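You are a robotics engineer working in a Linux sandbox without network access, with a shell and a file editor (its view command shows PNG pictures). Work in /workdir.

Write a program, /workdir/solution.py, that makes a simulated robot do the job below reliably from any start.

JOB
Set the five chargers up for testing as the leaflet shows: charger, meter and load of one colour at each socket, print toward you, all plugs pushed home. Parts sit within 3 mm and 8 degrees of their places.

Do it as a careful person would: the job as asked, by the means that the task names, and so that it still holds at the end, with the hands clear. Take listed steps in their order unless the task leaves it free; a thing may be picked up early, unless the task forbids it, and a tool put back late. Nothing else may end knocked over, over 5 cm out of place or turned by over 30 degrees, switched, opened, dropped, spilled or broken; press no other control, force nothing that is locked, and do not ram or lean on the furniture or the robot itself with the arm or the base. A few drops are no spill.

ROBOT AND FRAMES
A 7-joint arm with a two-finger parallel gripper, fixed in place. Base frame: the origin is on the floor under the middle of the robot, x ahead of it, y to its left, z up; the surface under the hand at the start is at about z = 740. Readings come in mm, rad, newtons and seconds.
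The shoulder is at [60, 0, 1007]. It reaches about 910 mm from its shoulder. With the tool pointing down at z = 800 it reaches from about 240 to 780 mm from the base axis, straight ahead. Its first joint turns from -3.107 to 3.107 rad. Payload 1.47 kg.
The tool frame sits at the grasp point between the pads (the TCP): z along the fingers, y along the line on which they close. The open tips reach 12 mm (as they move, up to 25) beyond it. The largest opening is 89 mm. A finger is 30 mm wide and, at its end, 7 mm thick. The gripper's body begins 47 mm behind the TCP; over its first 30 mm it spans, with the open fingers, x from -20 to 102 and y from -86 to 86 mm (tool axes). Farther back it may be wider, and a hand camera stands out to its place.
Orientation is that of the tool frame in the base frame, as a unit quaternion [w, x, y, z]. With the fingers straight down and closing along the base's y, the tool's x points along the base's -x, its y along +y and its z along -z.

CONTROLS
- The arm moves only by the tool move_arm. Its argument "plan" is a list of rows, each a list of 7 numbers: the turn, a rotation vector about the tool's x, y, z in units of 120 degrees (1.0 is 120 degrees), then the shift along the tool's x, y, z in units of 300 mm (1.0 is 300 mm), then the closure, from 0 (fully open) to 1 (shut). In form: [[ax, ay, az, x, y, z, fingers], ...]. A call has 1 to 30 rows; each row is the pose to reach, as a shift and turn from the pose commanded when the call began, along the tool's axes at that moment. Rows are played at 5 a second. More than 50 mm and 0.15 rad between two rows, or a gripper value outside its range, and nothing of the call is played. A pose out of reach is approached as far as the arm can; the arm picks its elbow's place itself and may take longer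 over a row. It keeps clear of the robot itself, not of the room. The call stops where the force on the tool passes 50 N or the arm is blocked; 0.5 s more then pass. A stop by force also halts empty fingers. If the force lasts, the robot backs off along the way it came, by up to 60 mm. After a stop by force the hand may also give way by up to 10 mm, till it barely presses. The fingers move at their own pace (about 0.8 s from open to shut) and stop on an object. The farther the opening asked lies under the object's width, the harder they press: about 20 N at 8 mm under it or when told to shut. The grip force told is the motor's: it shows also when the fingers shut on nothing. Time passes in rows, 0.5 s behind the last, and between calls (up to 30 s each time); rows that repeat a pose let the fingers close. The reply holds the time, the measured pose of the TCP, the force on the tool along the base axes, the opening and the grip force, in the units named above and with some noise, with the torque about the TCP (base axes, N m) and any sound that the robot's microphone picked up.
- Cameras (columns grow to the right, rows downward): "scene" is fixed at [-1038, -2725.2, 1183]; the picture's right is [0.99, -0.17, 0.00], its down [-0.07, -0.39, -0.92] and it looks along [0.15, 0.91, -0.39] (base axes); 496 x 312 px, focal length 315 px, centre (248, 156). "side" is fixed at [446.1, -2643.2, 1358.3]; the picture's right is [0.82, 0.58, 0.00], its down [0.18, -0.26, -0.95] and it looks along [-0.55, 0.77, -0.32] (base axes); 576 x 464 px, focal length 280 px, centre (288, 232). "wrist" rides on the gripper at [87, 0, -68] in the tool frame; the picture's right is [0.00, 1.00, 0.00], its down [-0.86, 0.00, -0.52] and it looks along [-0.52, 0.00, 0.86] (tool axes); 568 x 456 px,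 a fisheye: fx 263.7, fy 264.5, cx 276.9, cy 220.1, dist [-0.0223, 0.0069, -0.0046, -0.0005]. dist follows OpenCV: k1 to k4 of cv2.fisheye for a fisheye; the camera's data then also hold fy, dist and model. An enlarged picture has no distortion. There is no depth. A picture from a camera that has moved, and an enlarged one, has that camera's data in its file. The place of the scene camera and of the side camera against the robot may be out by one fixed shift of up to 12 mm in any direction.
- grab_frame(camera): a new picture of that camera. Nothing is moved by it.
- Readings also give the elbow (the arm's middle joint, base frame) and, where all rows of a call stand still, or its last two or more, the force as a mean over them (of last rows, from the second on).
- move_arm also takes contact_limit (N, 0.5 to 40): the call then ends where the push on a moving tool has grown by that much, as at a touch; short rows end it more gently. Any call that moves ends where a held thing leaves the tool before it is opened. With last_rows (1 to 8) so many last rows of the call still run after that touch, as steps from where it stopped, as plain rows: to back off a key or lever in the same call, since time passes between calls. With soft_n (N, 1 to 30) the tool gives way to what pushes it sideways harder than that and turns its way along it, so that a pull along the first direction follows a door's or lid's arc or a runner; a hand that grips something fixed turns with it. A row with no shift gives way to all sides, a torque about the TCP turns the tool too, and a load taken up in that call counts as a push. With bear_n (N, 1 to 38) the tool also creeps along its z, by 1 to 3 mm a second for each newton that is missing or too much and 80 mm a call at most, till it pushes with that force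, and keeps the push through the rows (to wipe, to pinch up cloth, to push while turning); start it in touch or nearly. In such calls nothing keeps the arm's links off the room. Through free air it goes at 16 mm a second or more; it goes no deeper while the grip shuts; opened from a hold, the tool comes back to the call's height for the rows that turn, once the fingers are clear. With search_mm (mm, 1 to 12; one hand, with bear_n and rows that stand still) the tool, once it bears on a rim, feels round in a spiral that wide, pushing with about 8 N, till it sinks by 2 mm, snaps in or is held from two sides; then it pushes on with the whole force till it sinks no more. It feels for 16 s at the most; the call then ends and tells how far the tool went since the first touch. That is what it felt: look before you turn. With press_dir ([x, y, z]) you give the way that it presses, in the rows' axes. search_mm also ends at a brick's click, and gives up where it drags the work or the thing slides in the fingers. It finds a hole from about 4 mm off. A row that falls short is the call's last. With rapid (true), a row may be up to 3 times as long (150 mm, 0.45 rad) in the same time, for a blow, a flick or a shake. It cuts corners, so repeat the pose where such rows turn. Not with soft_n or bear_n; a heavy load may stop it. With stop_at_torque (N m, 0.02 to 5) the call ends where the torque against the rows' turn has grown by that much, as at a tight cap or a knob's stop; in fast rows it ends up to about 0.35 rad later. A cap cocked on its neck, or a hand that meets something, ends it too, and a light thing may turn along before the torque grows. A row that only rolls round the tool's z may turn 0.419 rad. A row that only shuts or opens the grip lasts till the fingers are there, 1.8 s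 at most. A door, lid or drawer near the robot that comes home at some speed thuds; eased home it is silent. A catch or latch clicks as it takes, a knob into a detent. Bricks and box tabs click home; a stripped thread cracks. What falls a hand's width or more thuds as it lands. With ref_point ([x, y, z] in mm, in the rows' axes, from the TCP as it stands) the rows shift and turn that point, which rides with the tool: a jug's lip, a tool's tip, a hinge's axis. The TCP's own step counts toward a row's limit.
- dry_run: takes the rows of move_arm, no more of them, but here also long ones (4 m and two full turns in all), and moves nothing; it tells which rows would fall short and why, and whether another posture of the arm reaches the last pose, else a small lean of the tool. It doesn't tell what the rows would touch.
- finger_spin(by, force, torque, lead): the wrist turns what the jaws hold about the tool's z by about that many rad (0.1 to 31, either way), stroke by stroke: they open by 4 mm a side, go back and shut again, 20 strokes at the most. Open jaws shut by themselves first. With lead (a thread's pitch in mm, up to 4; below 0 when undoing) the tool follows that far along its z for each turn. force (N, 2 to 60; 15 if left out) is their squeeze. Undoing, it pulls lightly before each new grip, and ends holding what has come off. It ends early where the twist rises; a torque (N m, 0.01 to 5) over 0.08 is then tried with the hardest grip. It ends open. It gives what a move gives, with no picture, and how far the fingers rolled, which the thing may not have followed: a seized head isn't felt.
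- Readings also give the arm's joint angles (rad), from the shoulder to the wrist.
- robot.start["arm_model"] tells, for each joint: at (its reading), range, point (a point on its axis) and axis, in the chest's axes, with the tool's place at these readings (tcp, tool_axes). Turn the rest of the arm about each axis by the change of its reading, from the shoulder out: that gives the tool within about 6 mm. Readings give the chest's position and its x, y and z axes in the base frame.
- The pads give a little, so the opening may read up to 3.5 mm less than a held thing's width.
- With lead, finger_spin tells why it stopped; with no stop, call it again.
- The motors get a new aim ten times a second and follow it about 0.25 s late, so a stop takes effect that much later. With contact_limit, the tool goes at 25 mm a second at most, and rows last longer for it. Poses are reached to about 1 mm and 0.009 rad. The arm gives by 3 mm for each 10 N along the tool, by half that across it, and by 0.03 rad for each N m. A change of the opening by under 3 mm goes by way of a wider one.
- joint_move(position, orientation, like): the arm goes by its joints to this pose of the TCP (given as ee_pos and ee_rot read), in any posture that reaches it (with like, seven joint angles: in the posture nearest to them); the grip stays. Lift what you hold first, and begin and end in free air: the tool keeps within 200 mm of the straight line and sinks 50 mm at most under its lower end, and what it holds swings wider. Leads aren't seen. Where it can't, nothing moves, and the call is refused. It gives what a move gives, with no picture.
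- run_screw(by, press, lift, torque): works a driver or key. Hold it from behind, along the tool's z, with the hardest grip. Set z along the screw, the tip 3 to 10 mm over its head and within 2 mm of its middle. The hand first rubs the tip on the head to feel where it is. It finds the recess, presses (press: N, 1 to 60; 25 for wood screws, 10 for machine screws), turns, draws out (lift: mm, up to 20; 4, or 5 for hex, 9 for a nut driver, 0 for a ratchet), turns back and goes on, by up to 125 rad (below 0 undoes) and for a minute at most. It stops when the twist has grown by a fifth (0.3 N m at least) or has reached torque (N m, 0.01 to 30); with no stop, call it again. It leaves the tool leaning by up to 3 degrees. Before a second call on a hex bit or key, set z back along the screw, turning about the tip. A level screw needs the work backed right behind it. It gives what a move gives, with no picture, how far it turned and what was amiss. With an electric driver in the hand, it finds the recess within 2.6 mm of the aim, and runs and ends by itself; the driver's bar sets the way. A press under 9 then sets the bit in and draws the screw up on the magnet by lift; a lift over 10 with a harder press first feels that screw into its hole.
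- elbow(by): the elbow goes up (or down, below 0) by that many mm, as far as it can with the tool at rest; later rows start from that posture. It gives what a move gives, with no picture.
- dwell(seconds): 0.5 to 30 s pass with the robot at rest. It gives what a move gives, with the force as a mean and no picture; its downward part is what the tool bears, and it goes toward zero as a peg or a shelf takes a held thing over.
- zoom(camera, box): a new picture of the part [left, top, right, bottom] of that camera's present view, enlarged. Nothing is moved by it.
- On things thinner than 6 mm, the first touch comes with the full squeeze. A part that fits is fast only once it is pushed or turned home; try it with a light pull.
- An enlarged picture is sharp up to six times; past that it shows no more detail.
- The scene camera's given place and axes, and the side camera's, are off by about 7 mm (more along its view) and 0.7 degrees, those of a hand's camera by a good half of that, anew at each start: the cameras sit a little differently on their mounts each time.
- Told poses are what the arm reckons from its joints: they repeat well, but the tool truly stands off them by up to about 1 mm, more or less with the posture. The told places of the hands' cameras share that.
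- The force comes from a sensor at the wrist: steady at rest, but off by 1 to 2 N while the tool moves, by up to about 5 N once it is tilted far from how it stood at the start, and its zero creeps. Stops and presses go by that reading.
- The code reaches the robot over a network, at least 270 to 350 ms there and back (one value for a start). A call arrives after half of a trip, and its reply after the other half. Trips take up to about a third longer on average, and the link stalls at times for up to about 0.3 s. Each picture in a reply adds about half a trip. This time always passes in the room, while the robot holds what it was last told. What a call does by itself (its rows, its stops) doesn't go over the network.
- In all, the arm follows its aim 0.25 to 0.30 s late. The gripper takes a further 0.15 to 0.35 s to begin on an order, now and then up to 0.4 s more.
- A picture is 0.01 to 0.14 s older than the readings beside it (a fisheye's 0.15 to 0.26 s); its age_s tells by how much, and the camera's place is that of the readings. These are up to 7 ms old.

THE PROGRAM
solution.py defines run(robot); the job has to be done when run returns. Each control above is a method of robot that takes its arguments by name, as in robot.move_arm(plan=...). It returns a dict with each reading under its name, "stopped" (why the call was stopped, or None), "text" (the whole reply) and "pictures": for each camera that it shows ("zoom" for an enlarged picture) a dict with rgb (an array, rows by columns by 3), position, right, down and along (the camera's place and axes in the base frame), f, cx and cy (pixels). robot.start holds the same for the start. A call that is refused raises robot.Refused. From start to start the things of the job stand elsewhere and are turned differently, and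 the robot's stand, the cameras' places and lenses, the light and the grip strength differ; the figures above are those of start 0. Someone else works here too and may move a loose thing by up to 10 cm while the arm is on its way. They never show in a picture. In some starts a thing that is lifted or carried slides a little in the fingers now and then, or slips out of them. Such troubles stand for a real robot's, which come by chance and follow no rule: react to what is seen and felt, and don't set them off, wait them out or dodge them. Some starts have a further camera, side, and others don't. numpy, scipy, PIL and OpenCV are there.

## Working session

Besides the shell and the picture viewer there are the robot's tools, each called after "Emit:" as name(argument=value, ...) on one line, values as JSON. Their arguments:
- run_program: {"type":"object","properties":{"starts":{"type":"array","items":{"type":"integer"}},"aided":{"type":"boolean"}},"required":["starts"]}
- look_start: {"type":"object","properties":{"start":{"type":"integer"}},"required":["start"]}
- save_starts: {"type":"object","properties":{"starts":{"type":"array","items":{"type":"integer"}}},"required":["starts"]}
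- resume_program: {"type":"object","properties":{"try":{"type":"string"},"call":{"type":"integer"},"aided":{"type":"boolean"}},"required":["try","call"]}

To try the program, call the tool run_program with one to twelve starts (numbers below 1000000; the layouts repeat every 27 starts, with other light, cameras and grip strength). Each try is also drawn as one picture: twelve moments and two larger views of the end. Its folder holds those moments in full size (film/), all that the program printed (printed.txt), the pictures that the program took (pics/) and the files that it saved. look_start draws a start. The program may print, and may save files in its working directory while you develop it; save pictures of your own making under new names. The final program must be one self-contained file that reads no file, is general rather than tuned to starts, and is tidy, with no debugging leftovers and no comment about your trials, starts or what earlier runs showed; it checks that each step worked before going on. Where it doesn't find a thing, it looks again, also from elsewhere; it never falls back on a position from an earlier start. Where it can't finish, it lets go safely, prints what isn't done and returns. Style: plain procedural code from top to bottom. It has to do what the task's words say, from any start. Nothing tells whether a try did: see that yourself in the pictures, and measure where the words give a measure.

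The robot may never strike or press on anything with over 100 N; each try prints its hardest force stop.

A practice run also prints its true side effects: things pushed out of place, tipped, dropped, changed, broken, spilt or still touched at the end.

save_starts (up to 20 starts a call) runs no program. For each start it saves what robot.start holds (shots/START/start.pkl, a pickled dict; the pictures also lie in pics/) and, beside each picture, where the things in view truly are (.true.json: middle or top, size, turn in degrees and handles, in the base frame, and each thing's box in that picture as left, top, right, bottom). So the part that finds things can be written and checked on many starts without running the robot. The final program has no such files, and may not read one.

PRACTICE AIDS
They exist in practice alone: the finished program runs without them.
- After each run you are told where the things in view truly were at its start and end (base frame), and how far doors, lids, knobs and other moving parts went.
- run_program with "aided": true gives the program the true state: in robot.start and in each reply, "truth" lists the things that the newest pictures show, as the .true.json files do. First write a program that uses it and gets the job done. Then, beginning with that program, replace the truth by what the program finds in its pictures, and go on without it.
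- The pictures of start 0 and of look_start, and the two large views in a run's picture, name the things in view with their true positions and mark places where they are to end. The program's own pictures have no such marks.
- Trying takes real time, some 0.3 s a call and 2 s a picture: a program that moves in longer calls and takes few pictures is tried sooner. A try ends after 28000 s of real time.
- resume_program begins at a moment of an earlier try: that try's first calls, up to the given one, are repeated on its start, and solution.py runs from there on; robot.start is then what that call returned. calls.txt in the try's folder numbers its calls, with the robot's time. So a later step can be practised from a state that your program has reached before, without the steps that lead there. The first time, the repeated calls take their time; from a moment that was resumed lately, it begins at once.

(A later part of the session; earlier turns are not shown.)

Emit:
run_program(starts=[0,6,12,21], aided=true)

```text
start 0: the program crashed; ended at 63 s after 43 calls; force stops 0; side effects: none; picture: runs/016_start0/film.png
truly, at the start (base frame, mm): white wall charger middle [557.0, 194.0, 760.0], turned 144.0 degrees; blue wall charger middle [377.0, 399.0, 752.0], turned -22.0 degrees; red wall charger middle [392.0, 175.0, 765.0], turned -157.0 degrees; green wall charger middle [307.0, 117.0, 760.0], turned -113.0 degrees; yellow wall charger middle [278.0, 216.0, 757.0], turned 2.0 degrees; white usb meter middle [353.0, 0.0, 782.0], turned -90.0 degrees; blue usb meter middle [353.0, -130.0, 782.0], turned -90.0 degrees; red usb meter middle [353.0, -195.0, 782.0], turned -90.0 degrees; green usb meter middle [353.0, 65.0, 782.0], turned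 -90.0 degrees; yellow usb meter middle [353.0, -65.0, 782.0], turned -90.0 degrees; white test load middle [311.0, -344.0, 772.0], turned 0.0 degrees; blue test load middle [384.0, -402.0, 772.0], turned -155.0 degrees; red test load middle [568.0, -376.0, 772.0], turned 7.0 degrees; green test load middle [487.0, -403.0, 772.0], turned 100.0 degrees; yellow test load middle [429.0, -249.0, 772.0], turned 159.0 degrees; black test strip middle [503.0, -65.0, 769.0], turned -90.0 degrees
truly, at the end (base frame, mm): white wall charger middle [557.0, 194.0, 760.0], turned 144.0 degrees; blue wall charger middle [377.0, 399.0, 752.0], turned -22.0 degrees; red wall charger middle [392.0, 175.0, 765.0], turned -157.0 degrees; green wall charger middle [307.0, 117.0, 760.0], turned -113.0 degrees; yellow wall charger middle [278.0, 216.0, 757.0], turned 2.0 degrees; white usb meter middle [353.0, 0.0, 782.0], turned -90.0 degrees; blue usb meter middle [353.0, -130.0, 782.0], turned -90.0 degrees; red usb meter middle [353.0, -195.0, 782.0], turned -90.0 degrees; green usb meter middle [353.0, 65.0, 782.0], turned -90.0 degrees; yellow usb meter middle [353.0, -65.0, 782.0], turned -90.0 degrees; white test load middle [311.0, -344.0, 772.0], turned 0.0 degrees; blue test load middle [384.0, -402.0, 772.0], turned -155.0 degrees; red test load middle [568.0, -376.0, 772.0], turned 7.0 degrees; green test load middle [487.0, -403.0, 772.0], turned 100.0 degrees; yellow test load middle [429.0, -249.0, 772.0], turned 159.0 degrees; grey test board middle [448.0, -65.0, 754.0], turned -90.0 degrees
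truly, parts that move: mailer front wall turns from 90 (shut) to 0 (open) degrees: 0 at the start, 0 to 0 on the way, 0 at the end
.parts.values()))
    ~~~~~~~~~~~^^^^^^^^^^^^^^^^^^^^^^^^^^^^^^^^^^^^^^^^^^^^^^^^^^^^^^^^^^^^^^^^^^^^^^^^^^^^^^^^^^^
  File "/workdir/dev.py", line 46, in harness
    try: (main or sol.run)(proxy)
         ~~~~~~~~~~~~~~~~~^^^^^^^
  File "/workdir/sol.py", line 1643, in run
    if any(attempt(w, get_bearings) is not None for _ in range(3)):
       ~~~^^^^^^^^^^^^^^^^^^^^^^^^^^^^^^^^^^^^^^^^^^^^^^^^^^^^^^^^
  File "/workdir/sol.py", line 1643, in <genexpr>
    if any(attempt(w, get_bearings) is not None for _ in range(3)):
           ~~~~~~~^^^^^^^^^^^^^^^^^
  File "/workdir/sol.py", line 1633, in attempt
    return action(w) or False
           ~~~~~~^^^
  File "/workdir/sol.py", line 1571, in get_bearings
    views = survey(w, WHOLE_BOARD)
  File "/workdir/sol.py", line 926, in survey
    if any(visit(w, point, 310, bearing(w, point) + side * share, slant)
       ~~~^^^^^^^^^^^^^^^^^^^^^^^^^^^^^^^^^^^^^^^^^^^^^^^^^^^^^^^^^^^^^^
           for share, slant in ((1, 24), (0.5, 32), (0.3, 44))):
           ^^^^^^^^^^^^^^^^^^^^^^^^^^^^^^^^^^^^^^^^^^^^^^^^^^^^
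  File "/workdir/sol.py", line 926, in <genexpr>
    if any(visit(w, point, 310, bearing(w, point) + side * share, slant)
           ~~~~~^^^^^^^^^^^^^^^^^^^^^^^^^^^^^^^^^^^^^^^^^^^^^^^^^^^^^^^^
  File "/workdir/sol.py", line 559, in visit
    if not any(travel(w, q) for _, _, q in sorted(options)[:2]):
           ~~~^^^^^^^^^^^^^^^^^^^^^^^^^^^^^^^^^^^^^^^^^^^^^^^^^
  File "/workdir/sol.py", line 559, in <genexpr>
    if not any(travel(w, q) for _, _, q in sorted(options)[:2]):
               ~~~~~~^^^^^^
  File "/workdir/sol.py", line 483, in travel
    if all(swing(w, stop) for stop in stops[1:]):
       ~~~^^^^^^^^^^^^^^^^^^^^^^^^^^^^^^^^^^^^^^
  File "/workdir/sol.py", line 483, in <genexpr>
    if all(swing(w, stop) for stop in stops[1:]):
           ~~~~~^^^^^^^^^
  File "/workdir/sol.py", line 453, in swing
    reply = note(w, w.robot.joint_move(position=tool[:3, 3].tolist(), like=q.tolist(),
                    ~~~~~~~~~~~~~~~~~~^^^^^^^^^^^^^^^^^^^^^^^^^^^^^^^^^^^^^^^^^^^^^^^^
                                       orientation=[float(v) for v in (a, b, c, d)]))
                                       ^^^^^^^^^^^^^^^^^^^^^^^^^^^^^^^^^^^^^^^^^^^^^
  File "/workdir/dev.py", line 30, in call
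    s.seen(r)
    ~~~~~~^^^
  File "/workdir/dev.py", line 13, in seen
    old=s.true.get(t['name']); new=(*t['centre'],t['yaw'],t['tilt'])
                                                 ~^^^^^^^
KeyError: 'yaw'

start 6: the program ran to its end; ended at 2714 s after 1461 calls; force stops 0; side effects: none; picture: runs/016_start6/film.png
truly, at the start (base frame, mm): white wall charger middle [198.0, 703.0, 782.0], turned 158.0 degrees; blue wall charger middle [72.0, 752.0, 752.0], turned 163.0 degrees; red wall charger middle [246.0, 598.0, 760.0], turned 171.0 degrees; green wall charger middle [218.0, 496.0, 760.0], turned -17.0 degrees; yellow wall charger middle [71.0, 630.0, 760.0], turned -150.0 degrees; white usb meter middle [250.0, 391.0, 782.0], turned -45.0 degrees; blue usb meter middle [342.0, 299.0, 782.0], turned -45.0 degrees; red usb meter middle [387.0, 253.0, 782.0], turned -45.0 degrees; green usb meter middle [204.0, 437.0, 782.0], turned -45.0 degrees; yellow usb meter middle [296.0, 345.0, 782.0], turned -45.0 degrees; white test load middle [513.0, 211.0, 763.0], turned 116.0 degrees; blue test load middle [635.0, 66.0, 764.0], turned -38.0 degrees; red test load middle [692.0, 307.0, 772.0], turned 66.0 degrees; yellow test load middle [566.0, 260.0, 772.0], turned -124.0 degrees; black test strip middle [402.0, 451.0, 769.0], turned -45.0 degrees; grey test board middle [363.0, 412.0, 754.0], turned -45.0 degrees
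truly, at the end (base frame, mm): white wall charger middle [340.0, 502.0, 804.0], turned -28.0 degrees; blue wall charger middle [463.0, 562.0, 757.0], turned 18.0 degrees; red wall charger middle [428.0, 334.0, 760.0], turned 132.0 degrees; green wall charger middle [454.0, 442.0, 803.0], turned -24.0 degrees; yellow wall charger middle [652.0, 419.0, 752.0], turned 85.0 degrees; white usb meter middle [249.0, 391.0, 782.0], turned -45.0 degrees; blue usb meter middle [292.0, 303.0, 760.0], turned -75.0 degrees; red usb meter middle [462.0, 179.0, 782.0], turned -45.0 degrees; green usb meter middle [204.0, 437.0, 782.0], turned -47.0 degrees; yellow usb meter middle [281.0, 360.0, 774.0], turned 128.0 degrees; white test load middle [511.0, 209.0, 762.0], turned 114.0 degrees; red test load middle [692.0, 307.0, 772.0], turned 66.0 degrees; yellow test load middle [605.0, 228.0, 755.0], turned -134.0 degrees; black test strip middle [453.0, 443.0, 769.0], turned -28.0 degrees; grey test board middle [363.0, 412.0, 754.0], turned -45.0 degrees; charger test leaflet middle [525.0, 699.0, 873.0], turned -35.0 degrees
lug of the blue charger did not go in.
Setback: the plug of the blue charger did not go in.
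Setback: the arm fell short by 7 mm and 1 degrees.
Setback: the arm fell short by 6 mm and 1 degrees.
Setback: the arm fell short by 6 mm and 1 degrees.
Setback: the arm fell short by 6 mm and 1 degrees.
Setback: the plug of the yellow charger did not go in.
Setback: the plug of the yellow charger did not go in.
Setback: the plug of the yellow charger did not go in.
Setback: the plug of the yellow charger did not go in.
Setback: the yellow charger is not where it was.
Setback: the yellow charger is not where it was.
Setback: the yellow charger is not where it was.
Setback: the yellow charger is not where it was.
Setback: the yellow charger is not where it was.
Setback: the yellow charger is not where it was.
Setback: the red charger is not where it was.
Setback: a move was stopped: stopped in row 3: the force on the tool changed by as much as was asked; the commanded pose now lies on the row's line, as far along as the tool got.
Setback: a move was stopped: stopped in row 3: the force on the tool changed by as much as was asked; the commanded pose now lies on the row's line, as far along as the tool got.
Setback: the blue charger is not where it was.
Setback: a move was stopped: stopped in row 3: the force on the tool changed by as much as was asked; the commanded pose now lies on the row's line, as far along as the tool got.
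Setback: a move was stopped: stopped in row 4: the force on the tool changed by as much as was asked; the commanded pose now lies on the row's line, as far along as the tool got.
Setback: a move was stopped: stopped in row 3: the force on the tool changed by as much as was asked; the commanded pose now lies on the row's line, as far along as the tool got.
Setback: the arm fell short by 4 mm and 1 degrees.
Setback: the arm fell short by 4 mm and 1 degrees.
Setback: the arm fell short by 4 mm and 1 degrees.
Setback: the arm fell short by 5 mm and 0 degrees.
Setback: the red charger is not where it was.
Setback: the blue meter is not where it was.
Setback: the plug of the red charger did not go in.
Setback: the plug of the red charger did not go in.
Setback: the plug of the red charger did not go in.
Setback: the plug of the red charger did not go in.
Not done: red charger, blue charger, yellow charger, red meter, green meter, blue meter, yellow meter, white meter, red load, green load, blue load, yellow load, white load.
real 3604 cpu 343 MB 358

start 12: the program ran to its end; ended at 5654 s after 3484 calls; force stops 3, the hardest at 79 N; side effects: none; picture: runs/016_start12/film.png
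truly, at the start (base frame, mm): white wall charger middle [582.0, 197.0, 760.0], turned 112.0 degrees; blue wall charger middle [505.0, 240.0, 760.0], turned 111.0 degrees; red wall charger middle [448.0, 175.0, 765.0], turned -147.0 degrees; green wall charger middle [304.0, 54.0, 760.0], turned -111.0 degrees; yellow wall charger middle [405.0, 205.0, 760.0], turned 28.0 degrees; white usb meter middle [353.0, -50.0, 782.0], turned -90.0 degrees; blue usb meter middle [353.0, -180.0, 782.0], turned -90.0 degrees; red usb meter middle [353.0, -245.0, 782.0], turned -90.0 degrees; green usb meter middle [353.0, 15.0, 782.0], turned -90.0 degrees; yellow usb meter middle [353.0, -115.0, 782.0], turned -90.0 degrees; white test load middle [302.0, -364.0, 772.0], turned 121.0 degrees; blue test load middle [296.0, -488.0, 772.0], turned 159.0 degrees; red test load middle [554.0, -403.0, 772.0], turned -94.0 degrees; green test load middle [399.0, -468.0, 772.0], turned -137.0 degrees; yellow test load middle [500.0, -336.0, 772.0], turned 11.0 degrees; black test strip middle [503.0, -115.0, 769.0], turned -90.0 degrees
truly, at the end (base frame, mm): white wall charger middle [503.0, 12.0, 804.0], turned -90.0 degrees; blue wall charger middle [504.0, -53.0, 804.0], turned -90.0 degrees; red wall charger middle [504.0, -118.0, 806.0], turned -90.0 degrees; green wall charger middle [504.0, -179.0, 805.0], turned -90.0 degrees; yellow wall charger middle [504.0, -246.0, 806.0], turned -90.0 degrees; white usb meter middle [583.0, 11.0, 765.0], turned -89.0 degrees; blue usb meter middle [469.0, -63.0, 800.0], turned -92.0 degrees; red usb meter middle [512.0, -147.0, 850.0], turned -84.0 degrees; green usb meter middle [400.0, -206.0, 755.0], turned -92.0 degrees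; yellow usb meter middle [594.0, -190.0, 757.0], turned 91.0 degrees; white test load middle [611.0, 15.0, 755.0], turned -82.0 degrees; blue test load middle [438.0, -62.0, 769.0], turned -93.0 degrees; red test load middle [503.0, -104.0, 855.0], turned -89.0 degrees; green test load middle [676.0, -81.0, 747.0], turned -33.0 degrees; yellow test load middle [638.0, -189.0, 750.0], turned 91.0 degrees; black test strip middle [504.0, -116.0, 769.0], turned -90.0 degrees
Setback: a move was stopped: the force on the tool passed its limit at 50 N (the readings are from after the stop); the commanded pose is now the measured one.
Setback: the arm fell short by 27 mm and 2 degrees.
Setback: the blue meter is not where it was.
Setback: the blue meter is not where it was.
Setback: a move was stopped: the force on the tool passed its limit at 79 N (the readings are from after the stop); the commanded pose is now the measured one.
Setback: the top of the red charger is out of reach.
Setback: the top of the red charger is out of reach.
Setback: the top of the red charger is out of reach.
Setback: the top of the red charger is out of reach.
Setback: the top of the red charger is out of reach.
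Setback: the top of the red charger is out of reach.
Setback: the top of the red charger is out of reach.
Setback: the top of the red charger is out of reach.
Setback: the top of the red charger is out of reach.
Setback: the top of the red charger is out of reach.
Setback: the top of the green charger is out of reach.
Setback: the top of the green charger is out of reach.
Setback: the top of the green charger is out of reach.
Setback: the top of the green charger is out of reach.
Setback: the top of the green charger is out of reach.
Setback: the top of the green charger is out of reach.
Setback: the top of the green charger is out of reach.
Setback: the top of the green charger is out of reach.
Setback: the top of the green charger is out of reach.
Setback: the top of the green charger is out of reach.
Setback: a move was stopped: the force on the tool passed its limit at 50 N (the readings are from after the stop); the commanded pose is now the measured one.
Not done: red charger, green charger, red meter, green meter, blue meter, yellow meter, red load, green load, blue load, yellow load.
real 6862 cpu 509 MB 878

start 21: the program ran to its end; ended at 3230 s after 1646 calls; force stops 11, the hardest at 62 N; side effects: none; picture: runs/016_start21/film.png
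truly, at the start (base frame, mm): white wall charger middle [342.0, 603.0, 782.0], turned -45.0 degrees; blue wall charger middle [196.0, 578.0, 769.0], turned 28.0 degrees; red wall charger middle [319.0, 558.0, 760.0], turned 93.0 degrees; green wall charger middle [230.0, 405.0, 760.0], turned 175.0 degrees; yellow wall charger middle [63.0, 606.0, 752.0], turned 48.0 degrees; white usb meter middle [391.0, 320.0, 782.0], turned -45.0 degrees; blue usb meter middle [483.0, 228.0, 782.0], turned -45.0 degrees; red usb meter middle [529.0, 182.0, 782.0], turned -45.0 degrees; green usb meter middle [345.0, 366.0, 782.0], turned -45.0 degrees; yellow usb meter middle [437.0, 274.0, 782.0], turned -45.0 degrees; red test load middle [766.0, 179.0, 776.0], turned -45.0 degrees; green test load middle [786.0, 64.0, 772.0], turned 93.0 degrees; yellow test load middle [615.0, 172.0, 763.0], turned 78.0 degrees; grey test board middle [504.0, 342.0, 754.0], turned -45.0 degrees; black test strip middle [543.0, 380.0, 769.0], turned -45.0 degrees
truly, at the end (base frame, mm): white wall charger middle [453.0, 472.0, 804.0], turned -45.0 degrees; blue wall charger middle [196.0, 579.0, 769.0], turned 29.0 degrees; red wall charger middle [320.0, 559.0, 760.0], turned 93.0 degrees; green wall charger middle [230.0, 406.0, 760.0], turned 175.0 degrees; yellow wall charger middle [419.0, 390.0, 760.0], turned 137.0 degrees; white usb meter middle [391.0, 321.0, 782.0], turned -45.0 degrees; blue usb meter middle [468.0, 245.0, 782.0], turned -46.0 degrees; red usb meter middle [529.0, 183.0, 782.0], turned -45.0 degrees; green usb meter middle [353.0, 407.0, 760.0], turned 148.0 degrees; yellow usb meter middle [436.0, 276.0, 782.0], turned -46.0 degrees; white test load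 middle [540.0, 96.0, 772.0], turned 93.0 degrees; red test load middle [766.0, 179.0, 776.0], turned -45.0 degrees; yellow test load middle [616.0, 173.0, 763.0], turned 78.0 degrees; black test strip middle [544.0, 381.0, 769.0], turned -45.0 degrees; grey test board middle [505.0, 342.0, 754.0], turned -45.0 degrees; charger test leaflet middle [660.0, 623.0, 873.0], turned -46.0 degrees
ow 3: the force on the tool changed by as much as was asked; the commanded pose now lies on the row's line, as far along as the tool got.
Setback: a move was stopped: stopped in row 2: the force on the tool changed by as much as was asked; the commanded pose now lies on the row's line, as far along as the tool got.
Setback: a move was stopped: stopped in row 2: the force on the tool changed by as much as was asked; the commanded pose now lies on the row's line, as far along as the tool got.
Setback: a move was stopped: stopped in row 4: the force on the tool changed by as much as was asked; the commanded pose now lies on the row's line, as far along as the tool got.
Setback: a move was stopped: stopped in row 4: the force on the tool changed by as much as was asked; the commanded pose now lies on the row's line, as far along as the tool got.
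Setback: a move was stopped: stopped in row 5: the force on the tool changed by as much as was asked; the commanded pose now lies on the row's line, as far along as the tool got.
Setback: a move was stopped: stopped in row 5: the force on the tool changed by as much as was asked; the commanded pose now lies on the row's line, as far along as the tool got.
Setback: a move was stopped: stopped in row 4: the force on the tool changed by as much as was asked; the commanded pose now lies on the row's line, as far along as the tool got.
Setback: a move was stopped: stopped in row 4: the force on the tool changed by as much as was asked; the commanded pose now lies on the row's line, as far along as the tool got.
Setback: a move was stopped: stopped in row 5: the force on the tool changed by as much as was asked; the commanded pose now lies on the row's line, as far along as the tool got.
Setback: a move was stopped: stopped in row 4: the force on the tool changed by as much as was asked; the commanded pose now lies on the row's line, as far along as the tool got.
Setback: a move was stopped: stopped in row 4: the force on the tool changed by as much as was asked; the commanded pose now lies on the row's line, as far along as the tool got.
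Setback: a move was stopped: stopped in row 5: the force on the tool changed by as much as was asked; the commanded pose now lies on the row's line, as far along as the tool got.
Not done: red charger, green charger, blue charger, yellow charger, red meter, green meter, blue meter, yellow meter, white meter, red load, green load, blue load, yellow load, white load.
real 3923 cpu 861 MB 558
```

```bash
cd /workdir; cat > tr.py <<'EOF'
import sys,re
def short(l):
    l=l.rstrip().replace("stopped in row","STOP").replace(": the force on the tool changed by as much as was asked","").replace("move_arm","mv").replace("joint_move","JM").replace("'","").replace(', ',',').replace('.0,',',').replace('.0]',']').replace('.0)',')')
    return re.sub(r'; the comm\w*.*|; the c?o?m?m?$','',l)[:int(sys.argv[4]) if len(sys.argv)>4 else 230]
L=open(f'/workdir/runs/{sys.argv[1]}/trace.txt').read().splitlines()
L=[l for l in L if 'grab_frame' not in l and ' zoom ' not in l and ' dwell ' not in l]
a,b=int(sys.argv[2]),int(sys.argv[3]); on=False
for l in L:
    m=re.match(r'(\d+) ',l)
    if m: on=a<=int(m.group(1))<=b
    if on: print(short(l))
EOF
grep -n -B1 TRUE runs/016_start6/trace.txt | head -5 | cut -c1-200; grep -v '^found' runs/016_start6/log.txt | head -40 | cut -c1-200
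```

```text
244-223 395.5 move_arm {'contact_limit': 12.0, 'rows': 4, 'to': [-1.5, 1.2, -24.9, 1.0]} [198.7, 703.7, 827.6] [0.012, -0.559, 0.829, 0.037]  [0.6, 0.3, -1.1] 35.9  
245:      TRUE white wall charger (198.0, 703.0, 782.0, 158.0, 7) -> (198.0, 703.0, 808.0, 158.0, 7)
246-224 397.4 move_arm {'rows': 5, 'to': [-2.1, 1.7, -34.9, 1.0]} [198.7, 703.7, 862.7] [0.012, -0.559, 0.829, 0.037]  [0.6, 0.0, -1.2] 35.9  
247:      TRUE white wall charger (198.0, 703.0, 808.0, 158.0, 7) -> (198.0, 703.0, 843.0, 158.0, 7)
248-225 402.0 joint_move {'like': [1.08, 0.65, 0.05, 1.34, 0.03, 1.32, 0.33]} [312.5, 542.1, 883.4] [0.034, 0.919, 0.385, -0.08] [1.073, 0.651, 0.059, 1.34, 0.019, 1.316, 0.325] [0.9, -0.1, -0.9] 35.9
calibration 0.11 10 [ 2.3 -0.1 -0.5] 740.7371604144773
leaflet 0.56 [159.  69.   0.] 0.17
nothing at [-44.  60.  37.] (np.float64(0.4660338228684368), 'white', 'meter')
373 white charger -> goal cost 0.1 36.0 50.0 [4, 10]
  second look 0.99 110 0.3 0.5 ink 1.0
  gripped 35.9 28 [ 0.3  0.1 -0.2]
  in hand 0.99 [0.4  0.03 0.06] [ 0.3  0.  -0. ] ink 1.0
  lowered [-0.1  0.5  8.4] [ 1.5  2.9 -5. ] True
  pushed False [-0.7  0.8  4.5] [-1.5 -4.9 11.2]
  in hand 0.93 [0.43 0.03 0.02] [ 0. -0. -0.] ink 1.0
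  touched [0.5 0.1 4.6] [ 0.3 -0.1  0. ]
  pressed white True [ 1.   1.8 -0. ] [ -4.4 -11.4  31.5]
438 red charger -> flat cost 2.2 36.0 50.0 [10, 10]
  second look 0.91 104 0.4 0.7 ink 1.0
  gripped 35.9 27 [ 0.9  0.2 -0.1]
  in hand 0.97 [ 0.17  0.73 -0.3 ] [ 0.1 -0.   0. ] ink 1.0
488 red charger -> goal cost 2.8 36.0 50.0 [30, 60]
  second look 0.57 43 0.5 0.7 ink 0.6
PRINT Setback: a move was stopped: stopped in row 2: the force on the tool changed by as much as was asked; the commanded pose now lies on the row's line, as far along as the tool got.
540 red charger -> goal cost 3.1 36.0 50.0 [30, 60]
  second look 0.55 44 0.4 0.5 ink 0.7
  gripped 35.9 28 [1.2 0.1 0. ]
PRINT Setback: a move was stopped: the held thing left the tool; the commanded pose is now the measured one.
606 green charger -> flat cost 1.9 36.0 50.0 [0, 0]
  second look 0.98 122 0.4 0.6 ink 1.0
  gripped 35.9 27 [ 1.4  0.1 -0.8]
  in hand 0.96 [ 0.2   0.19 -0.29] [-0.5  0.  -0. ] ink 1.0
658 green charger -> holder cost 3.4 36.0 50.0 [40, 50]
  second look 0.87 88 0.1 0.4 ink 1.0
  gripped 35.9 28 [ 1.5 -0.5 -0.3]
  in hand 0.99 [-0.24  0.58 -0.53] [-0.9 -0.  -0. ] ink 1.0
  lowered [-0.1 -0.1 -0.2] [ 1.  -0.3  1.5] False
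704 green charger -> goal cost 0.0 36.0 50.0 [0, 0]
  second look 0.93 110 0.3 0.6 ink 0.7
  gripped 35.9 28 [ 0.9  0.5 -0.1]
  in hand 0.96 [ 0.27 -0.23 -0.92] [1.4 0.  0. ] ink 1.0
  lowered [-0.1  0.8 18.6] [1.4 0.1 0.1] True
  searched False [ 0.8  3.1 -0.5]
  pushed False [ 0.8  3.9 -0.5] [-3.5 -3.9 11.8]
  in hand 0.82 [-0.05  0.27 -0.09] [ 0.5  0.  -0. ] ink 1.0
```

```bash
cd /workdir && python3 tr.py 016_start6 225 330 | grep -v "TRUE.*charger.*->.*xxx" | cut -c1-210
```

```text
225 402.0 JM {like: [1.08,0.65,0.05,1.34,0.03,1.32,0.33]} [312.5,542.1,883.4] [0.034,0.919,0.385,-0.08] [1.073,0.651,0.059,1.34,0.019,1.316,0.325] [0.9,-0.1,-0.9] 35.9
      TRUE white wall charger (198,703,843,158,7) -> (311,540,864,-45,0)
226 403.7 mv {rows: 4,to: [4,-0.7,22.4,1]} [311.7,543,860.4] [0.034,0.921,0.38,-0.08]  [0.3,0.1,-0.5] 35.9
      TRUE white wall charger (311,540,864,-45,0) -> (311,541,841,-45,1)
#   in hand 0.99 [0.4  0.03 0.06] [ 0.3  0.  -0. ] ink 1.0
229 406.1 mv {rows: 3,to: [2.7,0.5,14.6,1]} [311.9,542.7,846.2] [0.032,0.92,0.381,-0.083]  [0.3,-0.2,-0.6] 35.9
      TRUE white wall charger (311,541,841,-45,1) -> (311,541,826,-45,0)
230 407.6 mv {rows: 3,to: [0.3,0.2,0.6,1]} [311.9,542.7,844.9] [0.037,0.92,0.381,-0.082]  [0.5,0.1,-0.8] 35.9
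      TRUE white wall charger (311,541,826,-45,0) -> (311,541,825,-45,1)
231 409.1 mv {rows: 3,to: [0.1,0.2,-0.7,1]} [312.5,542.6,846] [0.032,0.919,0.385,-0.083]  [0.6,0,-0.6] 35.9
      TRUE white wall charger (311,541,825,-45,1) -> (312,541,826,-45,0)
232 411.2 mv {contact_limit: 7,rows: 8,to: [3.2,0.1,17.6,1]} [312.6,543,832] [0.031,0.919,0.384,-0.083]  [1.5,2.9,-5] 35.9 STOP 7: the force on the tool changed by as much as was aske
      TRUE white wall charger (312,541,826,-45,0) -> (311,542,812,-45,0)
#   lowered [-0.1  0.5  8.4] [ 1.5  2.9 -5. ] True
233 413.9 mv {bear_n: 12,rows: 9,to: [0,0,0,1]} [312.5,543.7,828.1] [0.032,0.919,0.383,-0.085]  [-1.5,-4.9,11.2] 35.9
      TRUE white wall charger (311,542,812,-45,0) -> (311,542,808,-45,1)
      TRUE green wall charger (218,496,760,-17,90) -> (219,496,760,-17,90)
      TRUE red usb meter (387,253,782,-45,0) -> (388,253,782,-45,0)
#   pushed False [-0.7  0.8  4.5] [-1.5 -4.9 11.2]
#   in hand 0.93 [0.43 0.03 0.02] [ 0. -0. -0.] ink 1.0
236 416.4 mv {rows: 3,to: [-0.6,-0,-3,1]} [312.5,543.7,828.1] [0.032,0.919,0.383,-0.084]  [-0.6,-2.9,6.8] 35.9
237 419.1 mv {rows: 4,to: [0,0,0,0.44]} [312.5,543.7,828.1] [0.032,0.92,0.382,-0.084]  [0.7,0.2,0] 50.0
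238 421.3 mv {rows: 7,to: [0,-0,-60,0.44]} [320.5,550.4,883.4] [0.032,0.92,0.382,-0.084]  [0.5,-0.3,-0.6] 50.0
239 422.8 mv {rows: 3,to: [-0.3,-0.6,-3.7,0.44]} [320.6,551.6,886.7] [0.032,0.92,0.382,-0.084]  [0.6,0.1,-0.4] 50.0
240 425.8 mv {rows: 4,to: [0,0,0,1]} [320.6,551.6,886.6] [0.032,0.92,0.382,-0.084]  [0.7,-0.1,-0.4] 0.0
241 427.2 JM {like: [1.09,0.47,0.05,1.55,-0.03,1.13,0.36]} [311.1,541.4,921.3] [0,0.923,0.384,-0.001] [1.084,0.466,0.065,1.548,-0.028,1.129,0.367] [0.8,0.4,-0.7] 0.0
242 429.0 mv {rows: 5,to: [0.3,-0.1,37.9,1]} [311.4,541.8,883.2] [-0.001,0.924,0.383,0.002]  [0.5,0,-0.1] 0.0
243 431.4 mv {contact_limit: 4,rows: 11,to: [-0.4,-0.1,25.8,1]} [311.6,541.7,866] [-0.001,0.923,0.384,0.001]  [0.3,-0.1,0] 0.0 STOP 8: the force on the tool changed by as much as was aske
#   touched [0.5 0.1 4.6] [ 0.3 -0.1  0. ]
244 434.1 mv {bear_n: 32,rows: 9,to: [0,0,0,1]} [312.2,543.4,861.4] [-0.001,0.923,0.384,0]  [-4.4,-11.4,31.5] 0.0  heard: snap
      TRUE white wall charger (311,542,808,-45,1) -> (311,543,804,-45,2)
#   pressed white True [ 1.   1.8 -0. ] [ -4.4 -11.4  31.5]
245 436.1 mv {rows: 6,to: [0,-0.1,-60,1]} [310.6,542.1,898.9] [0,0.923,0.384,-0.001]  [0.6,0,-0.5] 0.0
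      TRUE white wall charger (311,543,804,-45,2) -> (311,542,804,-45,0)
246 437.8 mv {rows: 4,to: [2,0.2,-22.5,1]} [313.1,543.1,921.4] [0,0.923,0.384,-0.001]  [0.8,0.1,-0.4] 0.0
# 438 red charger -> flat cost 2.2 36.0 50.0 [10,10]
247 452.6 mv {rows: 4,to: [0,0,0,0.44]} [313.1,543.1,921.3] [0,0.923,0.384,-0.001]  [0.8,0.4,-0.3] 50.0
248 455.1 JM {like: [1.35,0.71,-0.28,1.33,0.22,1.27,1.58]} [296.9,564.3,863.5] [0.063,0.962,-0.263,-0.026] [1.337,0.709,-0.255,1.328,0.204,1.264,1.587] [0.9,0.4,-0.1] 50.0
249 457.4 JM {like: [1.64,0.95,-0.64,1.12,0.48,1.4,2.79]} [246.5,602.8,837.4] [-0.068,-0.643,0.761,-0.056] [1.616,0.935,-0.599,1.121,0.445,1.391,2.8] [0.1,-0.6,0.4] 50.0
#   second look 0.91 104 0.4 0.7 ink 1.0
253 461.3 mv {rows: 3,to: [0.7,0.5,14.9,0.44]} [245.2,599.3,822.3] [-0.062,-0.645,0.76,-0.054]  [0.7,0.5,-0.1] 50.0
254 464.4 mv {contact_limit: 5,rows: 5,to: [-0.2,-0.4,44.9,0.44]} [245.2,592.5,778.1] [-0.062,-0.644,0.761,-0.054]  [1,0,0.1] 50.0
255 466.4 mv {rows: 4,to: [0,0,0,1]} [245.2,592.6,778.3] [-0.062,-0.644,0.761,-0.054]  [0.9,0.2,-0.1] 35.9
#   gripped 35.9 27 [ 0.9  0.2 -0.1]
256 468.7 mv {contact_limit: 12,rows: 4,to: [4.1,-0.1,-24.7,1]} [244.8,593,802.9] [-0.062,-0.644,0.761,-0.054]  [0.9,0.4,-0.2] 35.9
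      TRUE red wall charger (246,598,760,171,90) -> (246,598,785,171,90)
257 470.5 mv {rows: 5,to: [5.7,-0.1,-34.5,1]} [245.1,592.6,837.9] [-0.063,-0.644,0.76,-0.056]  [0.3,0.1,-0.5] 35.9
      TRUE red wall charger (246,598,785,171,90) -> (246,598,819,171,90)
258 472.4 JM {like: [1.54,0.7,-0.5,1.49,0.31,1.13,2.16]} [296.4,551.8,840.7] [0.042,0.833,-0.551,0.019] [1.522,0.686,-0.464,1.497,0.295,1.121,2.164] [-4.4,6.1,2.3] 35.9
      TRUE white wall charger (311,542,804,-45,0) -> (336,526,805,-46,6)
      TRUE red wall charger (246,598,819,171,90) -> (293,558,823,-157,95)
      TRUE black test strip (402,451,769,-45,0) -> (424,436,769,-46,0)
259 474.1 JM {like: [1.43,0.52,-0.4,1.77,0.2,0.92,1.52]} [319.5,508.1,840.7] [0.009,0.963,-0.268,0.009] [1.426,0.511,-0.372,1.761,0.197,0.922,1.518] [-9.2,9.9,2.7] 35.9
      TRUE white wall charger (336,526,805,-46,6) -> (366,503,805,-46,7)
      TRUE red wall charger (293,558,823,-157,95) -> (312,512,823,-121,98)
      TRUE yellow wall charger (71,630,760,-150,90) -> (72,630,760,-150,90)
      TRUE black test strip (424,436,769,-46,0) -> (453,412,769,-46,0)
260 475.9 JM {like: [1.32,0.34,-0.3,2.04,0.09,0.71,0.89]} [334.5,454.3,836.6] [-0.019,0.998,0.044,0.035] [1.318,0.339,-0.291,2.042,0.087,0.709,0.892] [0.6,0.2,-0.3] 35.9
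      TRUE white wall charger (366,503,805,-46,7) -> (374,498,806,-47,6)
      TRUE red wall charger (312,512,823,-121,98) -> (327,454,819,-85,95)
      TRUE yellow test load (566,260,772,-124,0) -> (586,238,755,-138,91)
      TRUE black test strip (453,412,769,-46,0) -> (460,406,769,-47,0)
261 477.7 JM {like: [1.22,0.16,-0.2,2.31,-0.02,0.5,0.25]} [320.9,412.3,838] [-0.033,0.92,0.383,0.08] [1.22,0.161,-0.202,2.314,-0.019,0.503,0.25] [1,0.4,-0.8] 35.9
      TRUE red wall charger (327,454,819,-85,95) -> (317,408,819,-45,89)
262 479.3 mv {rows: 4,to: [-3.2,-0.2,22.1,1]} [321.1,413.1,816.3] [-0.033,0.92,0.382,0.08]  [1,0.2,-0.5] 35.9
      TRUE red wall charger (317,408,819,-45,89) -> (317,408,798,-45,89)
#   in hand 0.97 [ 0.17  0.73 -0.3 ] [ 0.1 -0.   0. ] ink 1.0
265 482.3 mv {rows: 5,to: [-5.5,0.2,32.7,1]} [321.3,413.5,783.4] [-0.033,0.92,0.382,0.08]  [1,0.2,-0.6] 35.9
      TRUE red wall charger (317,408,798,-45,89) -> (317,409,765,-45,89)
266 484.2 mv {contact_limit: 3,rows: 6,to: [-1,-0,5.9,1]} [321.7,413.8,778.7] [-0.033,0.92,0.382,0.08]  [1.2,0.4,-0.2] 35.9 STOP 5: the force on the tool changed by as much as was aske
      TRUE red wall charger (317,409,765,-45,89) -> (318,409,760,-45,89)
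267 486.2 mv {rows: 4,to: [0,0,0,0.44]} [321.7,413.8,778.7] [-0.033,0.92,0.382,0.08]  [1.2,0.5,-0.5] 50.0
268 488.2 mv {rows: 6,to: [0,0,-60,0.44]} [314.1,406.5,837.6] [-0.033,0.92,0.382,0.08]  [0.9,0.3,-0.6] 50.0
# 488 red charger -> goal cost 2.8 36.0 50.0 [30,60]
269 491.4 mv {rows: 4,to: [0,0,0,0.44]} [314.1,406.5,837.5] [-0.033,0.92,0.382,0.08]  [1,-0.1,-0.6] 50.0
270 492.8 JM {like: [1.15,0.31,-0.15,2.06,-0,0.78,0.24]} [338.2,427.2,833.4] [0.017,0.926,0.376,0.013] [1.176,0.312,-0.176,2.059,0.014,0.773,0.227] [0.5,0,-0.2] 50.0
271 494.2 JM {like: [1.09,0.49,-0.11,1.77,0.03,1.06,0.2]} [352.5,442.5,830.3] [0.057,0.923,0.375,-0.064] [1.131,0.489,-0.157,1.77,0.059,1.061,0.178] [1,-0.1,0] 50.0
272 495.5 JM {like: [1.03,0.66,-0.07,1.48,0.06,1.35,0.17]} [357.4,450.1,829.7] [0.083,0.912,0.372,-0.15] [1.037,0.66,-0.082,1.48,0.077,1.349,0.159] [0.9,-0.1,-0.2] 50.0
273 496.9 JM {like: [0.97,0.84,-0.03,1.18,0.1,1.64,0.13]} [357.7,449.3,832] [0.099,0.892,0.371,-0.239] [0.983,0.838,-0.056,1.189,0.115,1.635,0.122] [0.9,0,-0.1] 50.0
#   second look 0.57 43 0.5 0.7 ink 0.6
277 500.8 mv {rows: 3,to: [-0.5,-0.3,14.8,0.44]} [351.8,443.7,819.8] [0.096,0.891,0.375,-0.236]  [0.8,-0.3,0.1] 50.0
278 502.5 mv {contact_limit: 5,rows: 6,to: [0.6,0.2,45.1,0.44]} [349.4,441.6,812.4] [0.093,0.892,0.376,-0.233]  [1.1,0,0.2] 50.3 STOP 2: the force on the tool changed by as much as was aske
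      TRUE white wall charger (374,498,806,-47,6) -> (373,498,805,-46,5)
279 504.1 mv {rows: 4,to: [0,0,0,0.44]} [349.2,441.4,812.6] [0.095,0.892,0.374,-0.235]  [1,-0.2,0.2] 50.0
# PRINT Setback: a move was stopped: STOP 2
280 505.5 mv {rows: 3,to: [-0.5,0.2,-8,0.44]} [351.4,443.5,818.9] [0.096,0.892,0.374,-0.235]  [1.1,-0.1,0] 50.0
281 507.8 mv {rows: 4,to: [0,0,0,0]} [351.4,443.5,818.9] [0.096,0.892,0.374,-0.235]  [1.1,-0.2,0.1] 88.8
282 510.1 JM {like: [1.03,-0.14,0.11,2.31,-0.06,0.68,-0.67]} [268.5,435.9,962.6] [-0.004,0.592,0.791,0.152] [1.021,-0.141,0.119,2.309,-0.063,0.674,-0.672] [0.9,0.3,-0.5] 88.8
285 514.9 JM {like: [0.75,-0.39,-0.11,2.66,1.03,0.78,-2.44]} [303.6,313.5,944.5] [-0.213,0.36,0.851,0.316] [0.747,-0.393,-0.113,2.665,1.03,0.78,-2.442] [0.6,0.2,-0.9] 88.8
288 518.9 JM {like: [0.83,0.05,-0.35,2.19,0.95,1.08,-1.48]} [398.8,344.7,944.3] [-0.365,0.702,0.601,0.11] [0.651,0.049,-0.161,2.196,0.941,1.07,-1.478] [0.6,0.3,-0.7] 88.8
291 522.7 JM {like: [0.34,0.14,0.29,2.24,0.54,0.98,-1.78]} [353.3,318.5,859.7] [-0.246,0.506,0.826,0.035] [0.33,0.14,0.29,2.243,0.545,0.977,-1.78] [0.5,0.3,-0.6] 88.8
292 524.2 JM {like: [0.02,0.22,0.73,2.29,0.15,0.88,-2.07]} [324.9,310.4,819.7] [-0.161,0.202,0.966,-0.002] [0.03,0.225,0.728,2.288,0.147,0.88,-2.075] [0.6,0.4,0] 88.8
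293 525.8 JM {like: [-0.29,0.31,1.18,2.33,-0.25,0.78,-2.37]} [312.2,334.8,823.3] [-0.067,-0.15,0.986,0.012] [-0.293,0.319,1.183,2.33,-0.265,0.791,-2.365] [0.7,0,-0.2] 88.8
      TRUE blue usb meter (342,299,782,-45,0) -> (342,300,782,-45,3)
294 527.3 JM {like: [-0.6,0.4,1.63,2.38,-0.65,0.69,-2.67]} [303.1,385.6,875.1] [0.084,-0.481,0.872,0.046] [-0.597,0.431,1.625,2.379,-0.695,0.702,-2.639] [0.6,0.1,-0.6] 88.8
      TRUE blue usb meter (342,300,782,-45,3) -> (342,299,782,-45,0)
298 531.8 JM {like: [0.26,0.34,0.84,2.19,-0.47,0.82,-1.94]} [292.4,401.8,821.2] [0.023,-0.109,0.993,-0.041] [0.255,0.342,0.848,2.189,-0.471,0.824,-1.941] [1,0.3,0.3] 88.8
      TRUE yellow usb meter (296,345,782,-45,0) -> (295,345,783,-46,3)
299 533.7 JM {like: [1.12,0.25,0.06,2,-0.25,0.94,-1.25]} [287.5,453.1,875.5] [0.091,0.277,0.956,-0.025] [1.082,0.251,0.099,2.002,-0.262,0.937,-1.239] [0.4,-0.1,-0.1] 88.8
      TRUE yellow usb meter (295,345,783,-46,3) -> (296,345,782,-46,0)
303 539.0 JM {like: [1,0.07,-0.19,2.34,0.64,0.57,0.36]} [363.3,378.7,870.2] [-0.198,0.979,-0.031,-0.038] [0.866,0.068,-0.052,2.342,0.63,0.567,0.368] [0.8,0,-0.3] 88.8
# found red charger 0.9 3 ([-80,30,19],z,[1,0,-0],print,[0,0,1])
# 540 red charger -> goal cost 3.1 36.0 50.0 [30,60]
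307 548.3 mv {rows: 4,to: [0,0,0,0.44]} [363.1,378.9,870.3] [-0.197,0.979,-0.03,-0.038]  [1.2,0,-0.6] 50.0
308 550.7 JM {like: [0.97,0.82,-0.03,1.22,0.09,1.63,0.13]} [354.9,446.4,834.8] [0.102,0.891,0.373,-0.239] [0.993,0.819,-0.066,1.213,0.117,1.632,0.119] [0.8,0.4,0.7] 50.0
#   second look 0.55 44 0.4 0.5 ink 0.7
312 554.7 mv {rows: 4,to: [-0.1,-0.4,15.6,0.44]} [348.6,440.8,820.7] [0.1,0.892,0.373,-0.233]  [0.7,0.1,0.3] 50.0
313 557.7 mv {contact_limit: 5,rows: 5,to: [-0.1,0.1,44.1,0.44]} [334,425.2,782.7] [0.1,0.892,0.373,-0.234]  [0.9,-0.1,0] 50.0
314 560.0 mv {rows: 4,to: [0,0,0,1]} [333.7,425.5,783] [0.099,0.892,0.373,-0.235]  [1.2,0.1,0] 35.9
#   gripped 35.9 28 [1.2 0.1 0. ]
315 562.2 mv {contact_limit: 12,rows: 4,to: [-12.3,0,-21.7,1]} [333.8,425.4,807.5] [0.099,0.892,0.373,-0.236]  [0.9,0.2,-0.5] 35.9
      TRUE red wall charger (318,409,760,-45,89) -> (318,409,771,-44,90)
316 564.0 mv {rows: 5,to: [-17.3,0,-30.4,1]} [333.8,425.6,842.4] [0.099,0.892,0.373,-0.236]  [0.6,0.1,-0.5] 35.9
      TRUE red wall charger (318,409,771,-44,90) -> (318,409,806,-44,90)
317 565.9 JM {like: [0.73,0.57,0.21,1.66,-0.58,1.28,0.74]} [460.3,355.3,844.6] [0.257,0.941,0.218,0.037] [0.731,0.567,0.216,1.651,-0.578,1.295,0.742] [-5.1,-3.1,6.6] 35.9
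      TRUE red wall charger (318,409,806,-44,90) -> (450,333,816,-66,121)
318 567.5 JM {like: [0.46,0.45,0.48,1.89,-1.27,1.01,1.36]} [508.9,351.7,861.2] [0.237,0.938,0.175,0.181] [0.588,0.503,0.335,1.772,-0.874,1.122,1.011] [0.4,0.6,0.6] 8.9 the held thing left the tool
      TRUE red wall charger (450,333,816,-66,121) -> (445,295,766,69,90)
# PRINT Setback: a move was stopped: the held thing left the tool
319 569.1 mv {rows: 4,to: [7.7,15.2,-24.7,1]} [508.3,352,889.8] [0.238,0.939,0.175,0.178]  [0.4,0.2,0.1] 0.0
320 571.8 mv {rows: 4,to: [0,0,0,0]} [508.3,352,889.6] [0.238,0.939,0.175,0.178]  [0.7,0.1,-0.5] 88.4
321 573.5 JM {like: [0.78,0.08,0.1,2.13,-0.67,0.64,0.44]} [454.9,389.4,954.9] [0.097,0.862,0.428,0.252] [0.733,0.077,0.143,2.131,-0.682,0.641,0.449] [0.5,0.1,-0.3] 88.4
324 578.6 JM {like: [0.81,-0.12,0.11,2.41,-1.1,0.74,2.44]} [420.9,313.6,943.8] [-0.084,0.869,-0.316,0.372] [0.728,-0.119,0.195,2.414,-1.096,0.733,2.438] [0.5,0.6,-0.3] 88.4
327 582.8 JM {like: [0.63,0.36,-0.03,1.58,-0.12,1.17,1.4]} [555.4,308.2,965.9] [0.024,0.928,-0.367,0.058] [0.614,0.365,-0.016,1.58,-0.129,1.176,1.401] [1,0.1,-0.4] 88.4
330 587.9 JM {like: [2.29,0.39,-1.63,2.4,0.65,0.66,2.67]} [414,279.5,869.9] [0.088,-0.326,0.941,0.03] [2.283,0.436,-1.627,2.396,0.707,0.695,2.632] [0.4,0.1,-1.1] 88.4
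```

```bash
cd /workdir && grep -v '^found\|second look\|gripped' runs/016_start12/log.txt | head -120 | cut -c1-150
```

```text
calibration 0.13 10 [-3.5 -0.3  1.7] 739.8567638476901
leaflet 0.51 [191.  25.   0.] 0.07
372 red charger -> goal cost 0.9 36.0 50.0 [50, 10]
  in hand 0.93 [-0.34 -0.12  0.23] [-0.1  0.   0. ] ink 0.5
  lowered [-0.1  0.5  9.3] [ 1.1  0.2 -4.6] True
  pushed False [0.3 1.  4.7] [-5.4  1.8 11.3]
  in hand 0.93 [-0.36  0.02  0.31] [-0.6  0.   0. ] ink 0.5
  touched [ 0.2 -0.3  4.5] [-0.4  0.5  1.1]
  pressed red True [ 1.9 -0.5 -0.2] [-11.1   5.   31.9]
444 green charger -> flat cost 2.0 36.0 50.0 [0, 0]
  in hand 0.89 [-0.09 -0.22 -0.26] [-0.3  0.  -0. ] ink 1.0
501 green charger -> goal cost 2.2 36.0 50.0 [30, 60]
  in hand 0.97 [-0.11  0.4   1.04] [ 0.8 -0.   0. ] ink 0.0
  lowered [ 0.5  0.4 10.4] [ 0.7  0.5 -1.9] True
  pushed False [0.3 1.8 4.6] [-3.7  4.3 12.2]
  in hand 0.91 [-0.09  0.77  0.41] [ 0.5  0.  -0. ] ink 0.0
  touched [ 0.3 -0.7  4.5] [-0.2  0.5  1. ]
  pressed green True [ 2.5 -2.1 -0.2] [-10.6   4.3  32.7]
567 blue charger -> holder cost 4.2 36.0 50.0 [30, 60]
  in hand 0.96 [-0.06 -0.15  0.27] [-0.5 -0.  -0. ] ink 0.0
  lowered [-0.1 -0.3 17.2] [0.  0.6 0.1] True
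  searched False [ 0.7 -0.6 -0.7]
627 blue charger -> goal cost 0.0 36.0 50.0 [0, 0]
  in hand 0.95 [-0.28 -0.14 -0.6 ] [ 1.3 -0.  -0. ] ink 1.0
  lowered [-0.   0.8 10.1] [ 1.8  0.3 -4.3] True
  pushed False [0.3 1.  5. ] [-4.2  0.1 11.7]
  in hand 0.92 [-0.43 -0.07 -0.22] [ 0.6 -0.  -0. ] ink 1.0
  touched [-0.9  0.   4.4] [-0.4  0.7  1.6]
  pressed blue True [ 1.5 -0.3 -0.3] [-11.5   2.7  31.7]
694 white charger -> flat cost 1.9 36.0 50.0 [1, 0]
  in hand 0.92 [-0.11 -0.11 -0.12] [ 0.2  0.  -0. ] ink 1.0
751 white charger -> holder cost 2.7 36.0 50.0 [30, 60]
  in hand 0.94 [0.13 0.02 0.59] [-0.1 -0.  -0. ] ink 0.0
  lowered [-0.1 -0.4 -0.2] [0.6 0.8 1.4] False
794 white charger -> goal cost 0.0 36.0 50.0 [0, 0]
  in hand 0.97 [-0.34  0.42 -0.59] [ 1.5 -0.  -0. ] ink 1.0
  lowered [-0.4  0.8 10. ] [ 2.4  0.3 -3.8] True
  pushed False [-0.  1.  5.] [-4.7 -0.2 11.5]
  in hand 0.93 [ 0.28  0.2  -0.01] [ 0.3 -0.  -0. ] ink 1.0
  touched [ 0.1 -0.1  4.7] [0.  0.  1.4]
  pressed white True [ 2.5 -0.1 -0.4] [-10.8   0.3  31.4]
858 yellow charger -> flat cost 4.4 36.0 50.0 [50, 50]
PRINT Setback: a move was stopped: the force on the tool passed its limit at 50 N (the readings are from after the stop); the commanded pose is now th
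935 yellow charger -> flat cost 4.3 46.0 60.0 [1, 0]
  in hand 0.93 [ 0.1   0.27 -0.29] [-0.   0.   1.4] ink 1.0
984 yellow charger -> goal cost 2.5 36.0 50.0 [30, 60]
  in hand 0.98 [-0.17  0.44  0.83] [ 0.6 -0.  -0. ] ink 0.0
  lowered [-0.   1.   9.1] [ 1.7 -0.4 -4.7] True
  pushed False [0.5 3.3 5. ] [-2.8  2.5 11.5]
  in hand 0.98 [-0.12 -1.54  0.7 ] [-2.6 -0.  -0. ] ink 0.0
  touched [ 0.5 -0.3  4.4] [0.3 0.2 0.5]
  pressed yellow False [ 3.6 -2.4  0.5] [-8.3  4.5 32.3]
1049 red meter -> goal cost 0.0 24.0 38.0 [0, 0]
  in hand 0.85 [-0.29  0.16 -0.07] [ 0.7 -0.   0. ] ink 0.7
  lowered [0.2 0.2 4. ] [ 1.  -1.8 -0.3] False
  pushed True [ 0.8  1.9 -0.4] [-2.3 -1.1 11.4]
1089 green meter -> goal cost 0.0 24.0 38.0 [0, 0]
  in hand 0.78 [-0.19  0.13  0.15] [ 1. -0.  0.] ink 0.9
  lowered [0.4 0.4 4.3] [ 0.7 -0.8 -0.1] False
  pushed True [ 0.5  1.9 -0.4] [-1.8  0.4 11.8]
1138 blue meter -> goal cost 0.0 24.0 38.0 [0, 0]
  in hand 0.81 [-0.22  0.37  0.38] [ 1.4 -0.   0. ] ink 0.9
  lowered [-0.6  0.4  9.1] [0.1 0.1 0.4] True
  searched True [ 0.2  1.4 -0.5]
1184 yellow meter -> goal cost 0.0 24.0 38.0 [0, 0]
  in hand 0.87 [-0.13  0.37 -0.25] [ 2. -0.  0.] ink 0.7
  lowered [0.3 0.4 4.2] [0.6 0.1 0.1] False
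  pushed True [ 0.4  2.  -0.3] [-1.9  1.8 11.6]
1232 white meter -> goal cost 0.0 24.0 38.0 [0, 0]
  in hand 0.89 [-0.41  0.63  0.16] [1.2 0.  0. ] ink 1.0
  lowered [-0.9  0.5  9.1] [0.3 0.  0.2] True
  searched True [-0.4  2.  -0.4]
1274 red load -> goal cost 0.1 28.0 42.0 [0, 0]
  in hand 0.86 [-0.26 -0.07 -0.39] [ 0.4 -0.  -0. ] ink 1.0
  lowered [0.1 0.7 4.5] [0.3 0.2 0.2] False
  pushed True [ 0.7  2.4 -0.8] [-1.3  0.8 11.7]
1313 green load -> goal cost 0.1 28.0 42.0 [0, 0]
  in hand 0.89 [-0.18 -0.01 -0.14] [ 0.3 -0.   0. ] ink 1.0
  lowered [0.  0.3 9.6] [0.1 0.2 1.3] True
  searched True [ 0.7  2.2 -0.9]
1354 blue load -> goal cost 0.1 28.0 42.0 [0, 0]
  in hand 0.89 [-0.02 -0.62 -0.37] [0.3 0.  0. ] ink 1.0
PRINT Setback: the arm fell short by 27 mm and 2 degrees.
  in hand 0.9 [-0.1  -0.82  1.48] [ 0.7  0.  -0. ] ink 1.0
PRINT Setback: the blue meter is not where it was.
  in hand 0.96 [-0.11 -0.28  0.78] [-0.4  0.  -0. ] ink 1.0
  lowered [-0.2 -0.3 -0.4] [0.2 0.3 0.2] False
nothing at [-24.  64.  63.] None
1497 blue meter -> goal cost 1.8 14.0 28.0 [34, 10]
PRINT Setback: the blue meter is not where it was.
1549 blue meter -> goal cost 2.0 14.0 28.0 [34, 10]
  in hand 0.99 [-0.15 -0.11 -0.04] [-0.   0.2 -0. ] ink 0.0
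  lowered [ 0.4  0.7 11.3] [-0.2 -0.1  1. ] True
  searched True [ 0.3  0.2 -0.2]
1599 yellow load -> goal cost 0.1 28.0 42.0 [0, 0]
  in hand 0.94 [ 0.15  0.52 -0.5 ] [ 0.3  0.  -0. ] ink 1.0
  lowered [ 0.2  0.9 10.2] [-0.6  0.5  1.3] True
  searched True [ 3.   2.8 -0.4]
1648 white load -> goal cost 0.1 28.0 42.0 [1, 0]
  in hand 0.83 [-0.2   0.11 -0.69] [ 0.8 -0.  -0. ] ink 1.0
  lowered [-0.3  0.5  3.9] [0.3 0.2 0.5] False
  pushed True [-0.2  2.4  0.3] [-1.1 -0.5 11.8]
1697 blue load -> goal cost 0.1 28.0 42.0 [0, 0]
  in hand 0.91 [ 0.11  0.04 -0.59] [-0.5 -0.   0. ] ink 1.0
  lowered [-0.4  0.7  9.7] [-0.2  0.2  1.7] True
  searched True [0.  2.2 0.2]
refused it found no way there; nothing moved [-0.69 -0.3   0.    1.85  0.    1.55  2.59] [ 0.04 -0.96 -0.67  3.08  2.04  0.23  2.59]
refused it found no way there; nothing moved [-0.69 -0.3   0.    1.85  0.    1.55  2.59] [ 0.04 -0.96 -0.67  3.08  2.04  0.23  2.59]
refused it found no way there; nothing moved [-0.69 -0.3   0.    1.85  0.    1.55  2.59] [ 0.04 -0.96 -0.67  3.08  2.04  0.23  2.59]
refused it found no way there; nothing moved [-0.69 -0.3   0.    1.85  0.    1.55  2.59] [ 0.04 -0.96 -0.67  3.08  2.04  0.23  2.59]
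refused it found no way there; nothing moved [-0.34 -0.62 -0.32  2.46  1.02  0.9   2.59] [ 0.04 -0.96 -0.67  3.08  2.04  0.23  2.59]
refused it found no way there; nothing moved [-0.18 -0.79 -0.49  2.77  1.54  0.57  2.59] [ 0.04 -0.96 -0.67  3.08  2.04  0.23  2.59]
inspected red charger 2 0.44 218 [1.1 1.3 1.7] 3.7 ink 2.0
inspected green charger 2 0.77 217 [-0.3  1.6  0.8] 3.5 ink 2.0
inspected blue charger 2 0.64 184 [ 0.8  1.5 -0.5] 1.0 ink 2.0
inspected yellow charger 2 0.87 219 [0.6 1.3 0.2] 1.0 ink 2.0
inspected white charger 2 0.8 189 [ 0.1  1.3 -0.5] 0.6 ink 2.0
inspected red meter 2 0.23 272 [-0.2  1.4 -0.2] 2.9 ink 2.0
inspected green meter 2 0.23 233 [-0.5  0.3  0.3] 0.4 ink 2.0
inspected blue meter 2 0.79 229 [ 0.4  1.6 -0.4] 0.5 ink 2.0
```

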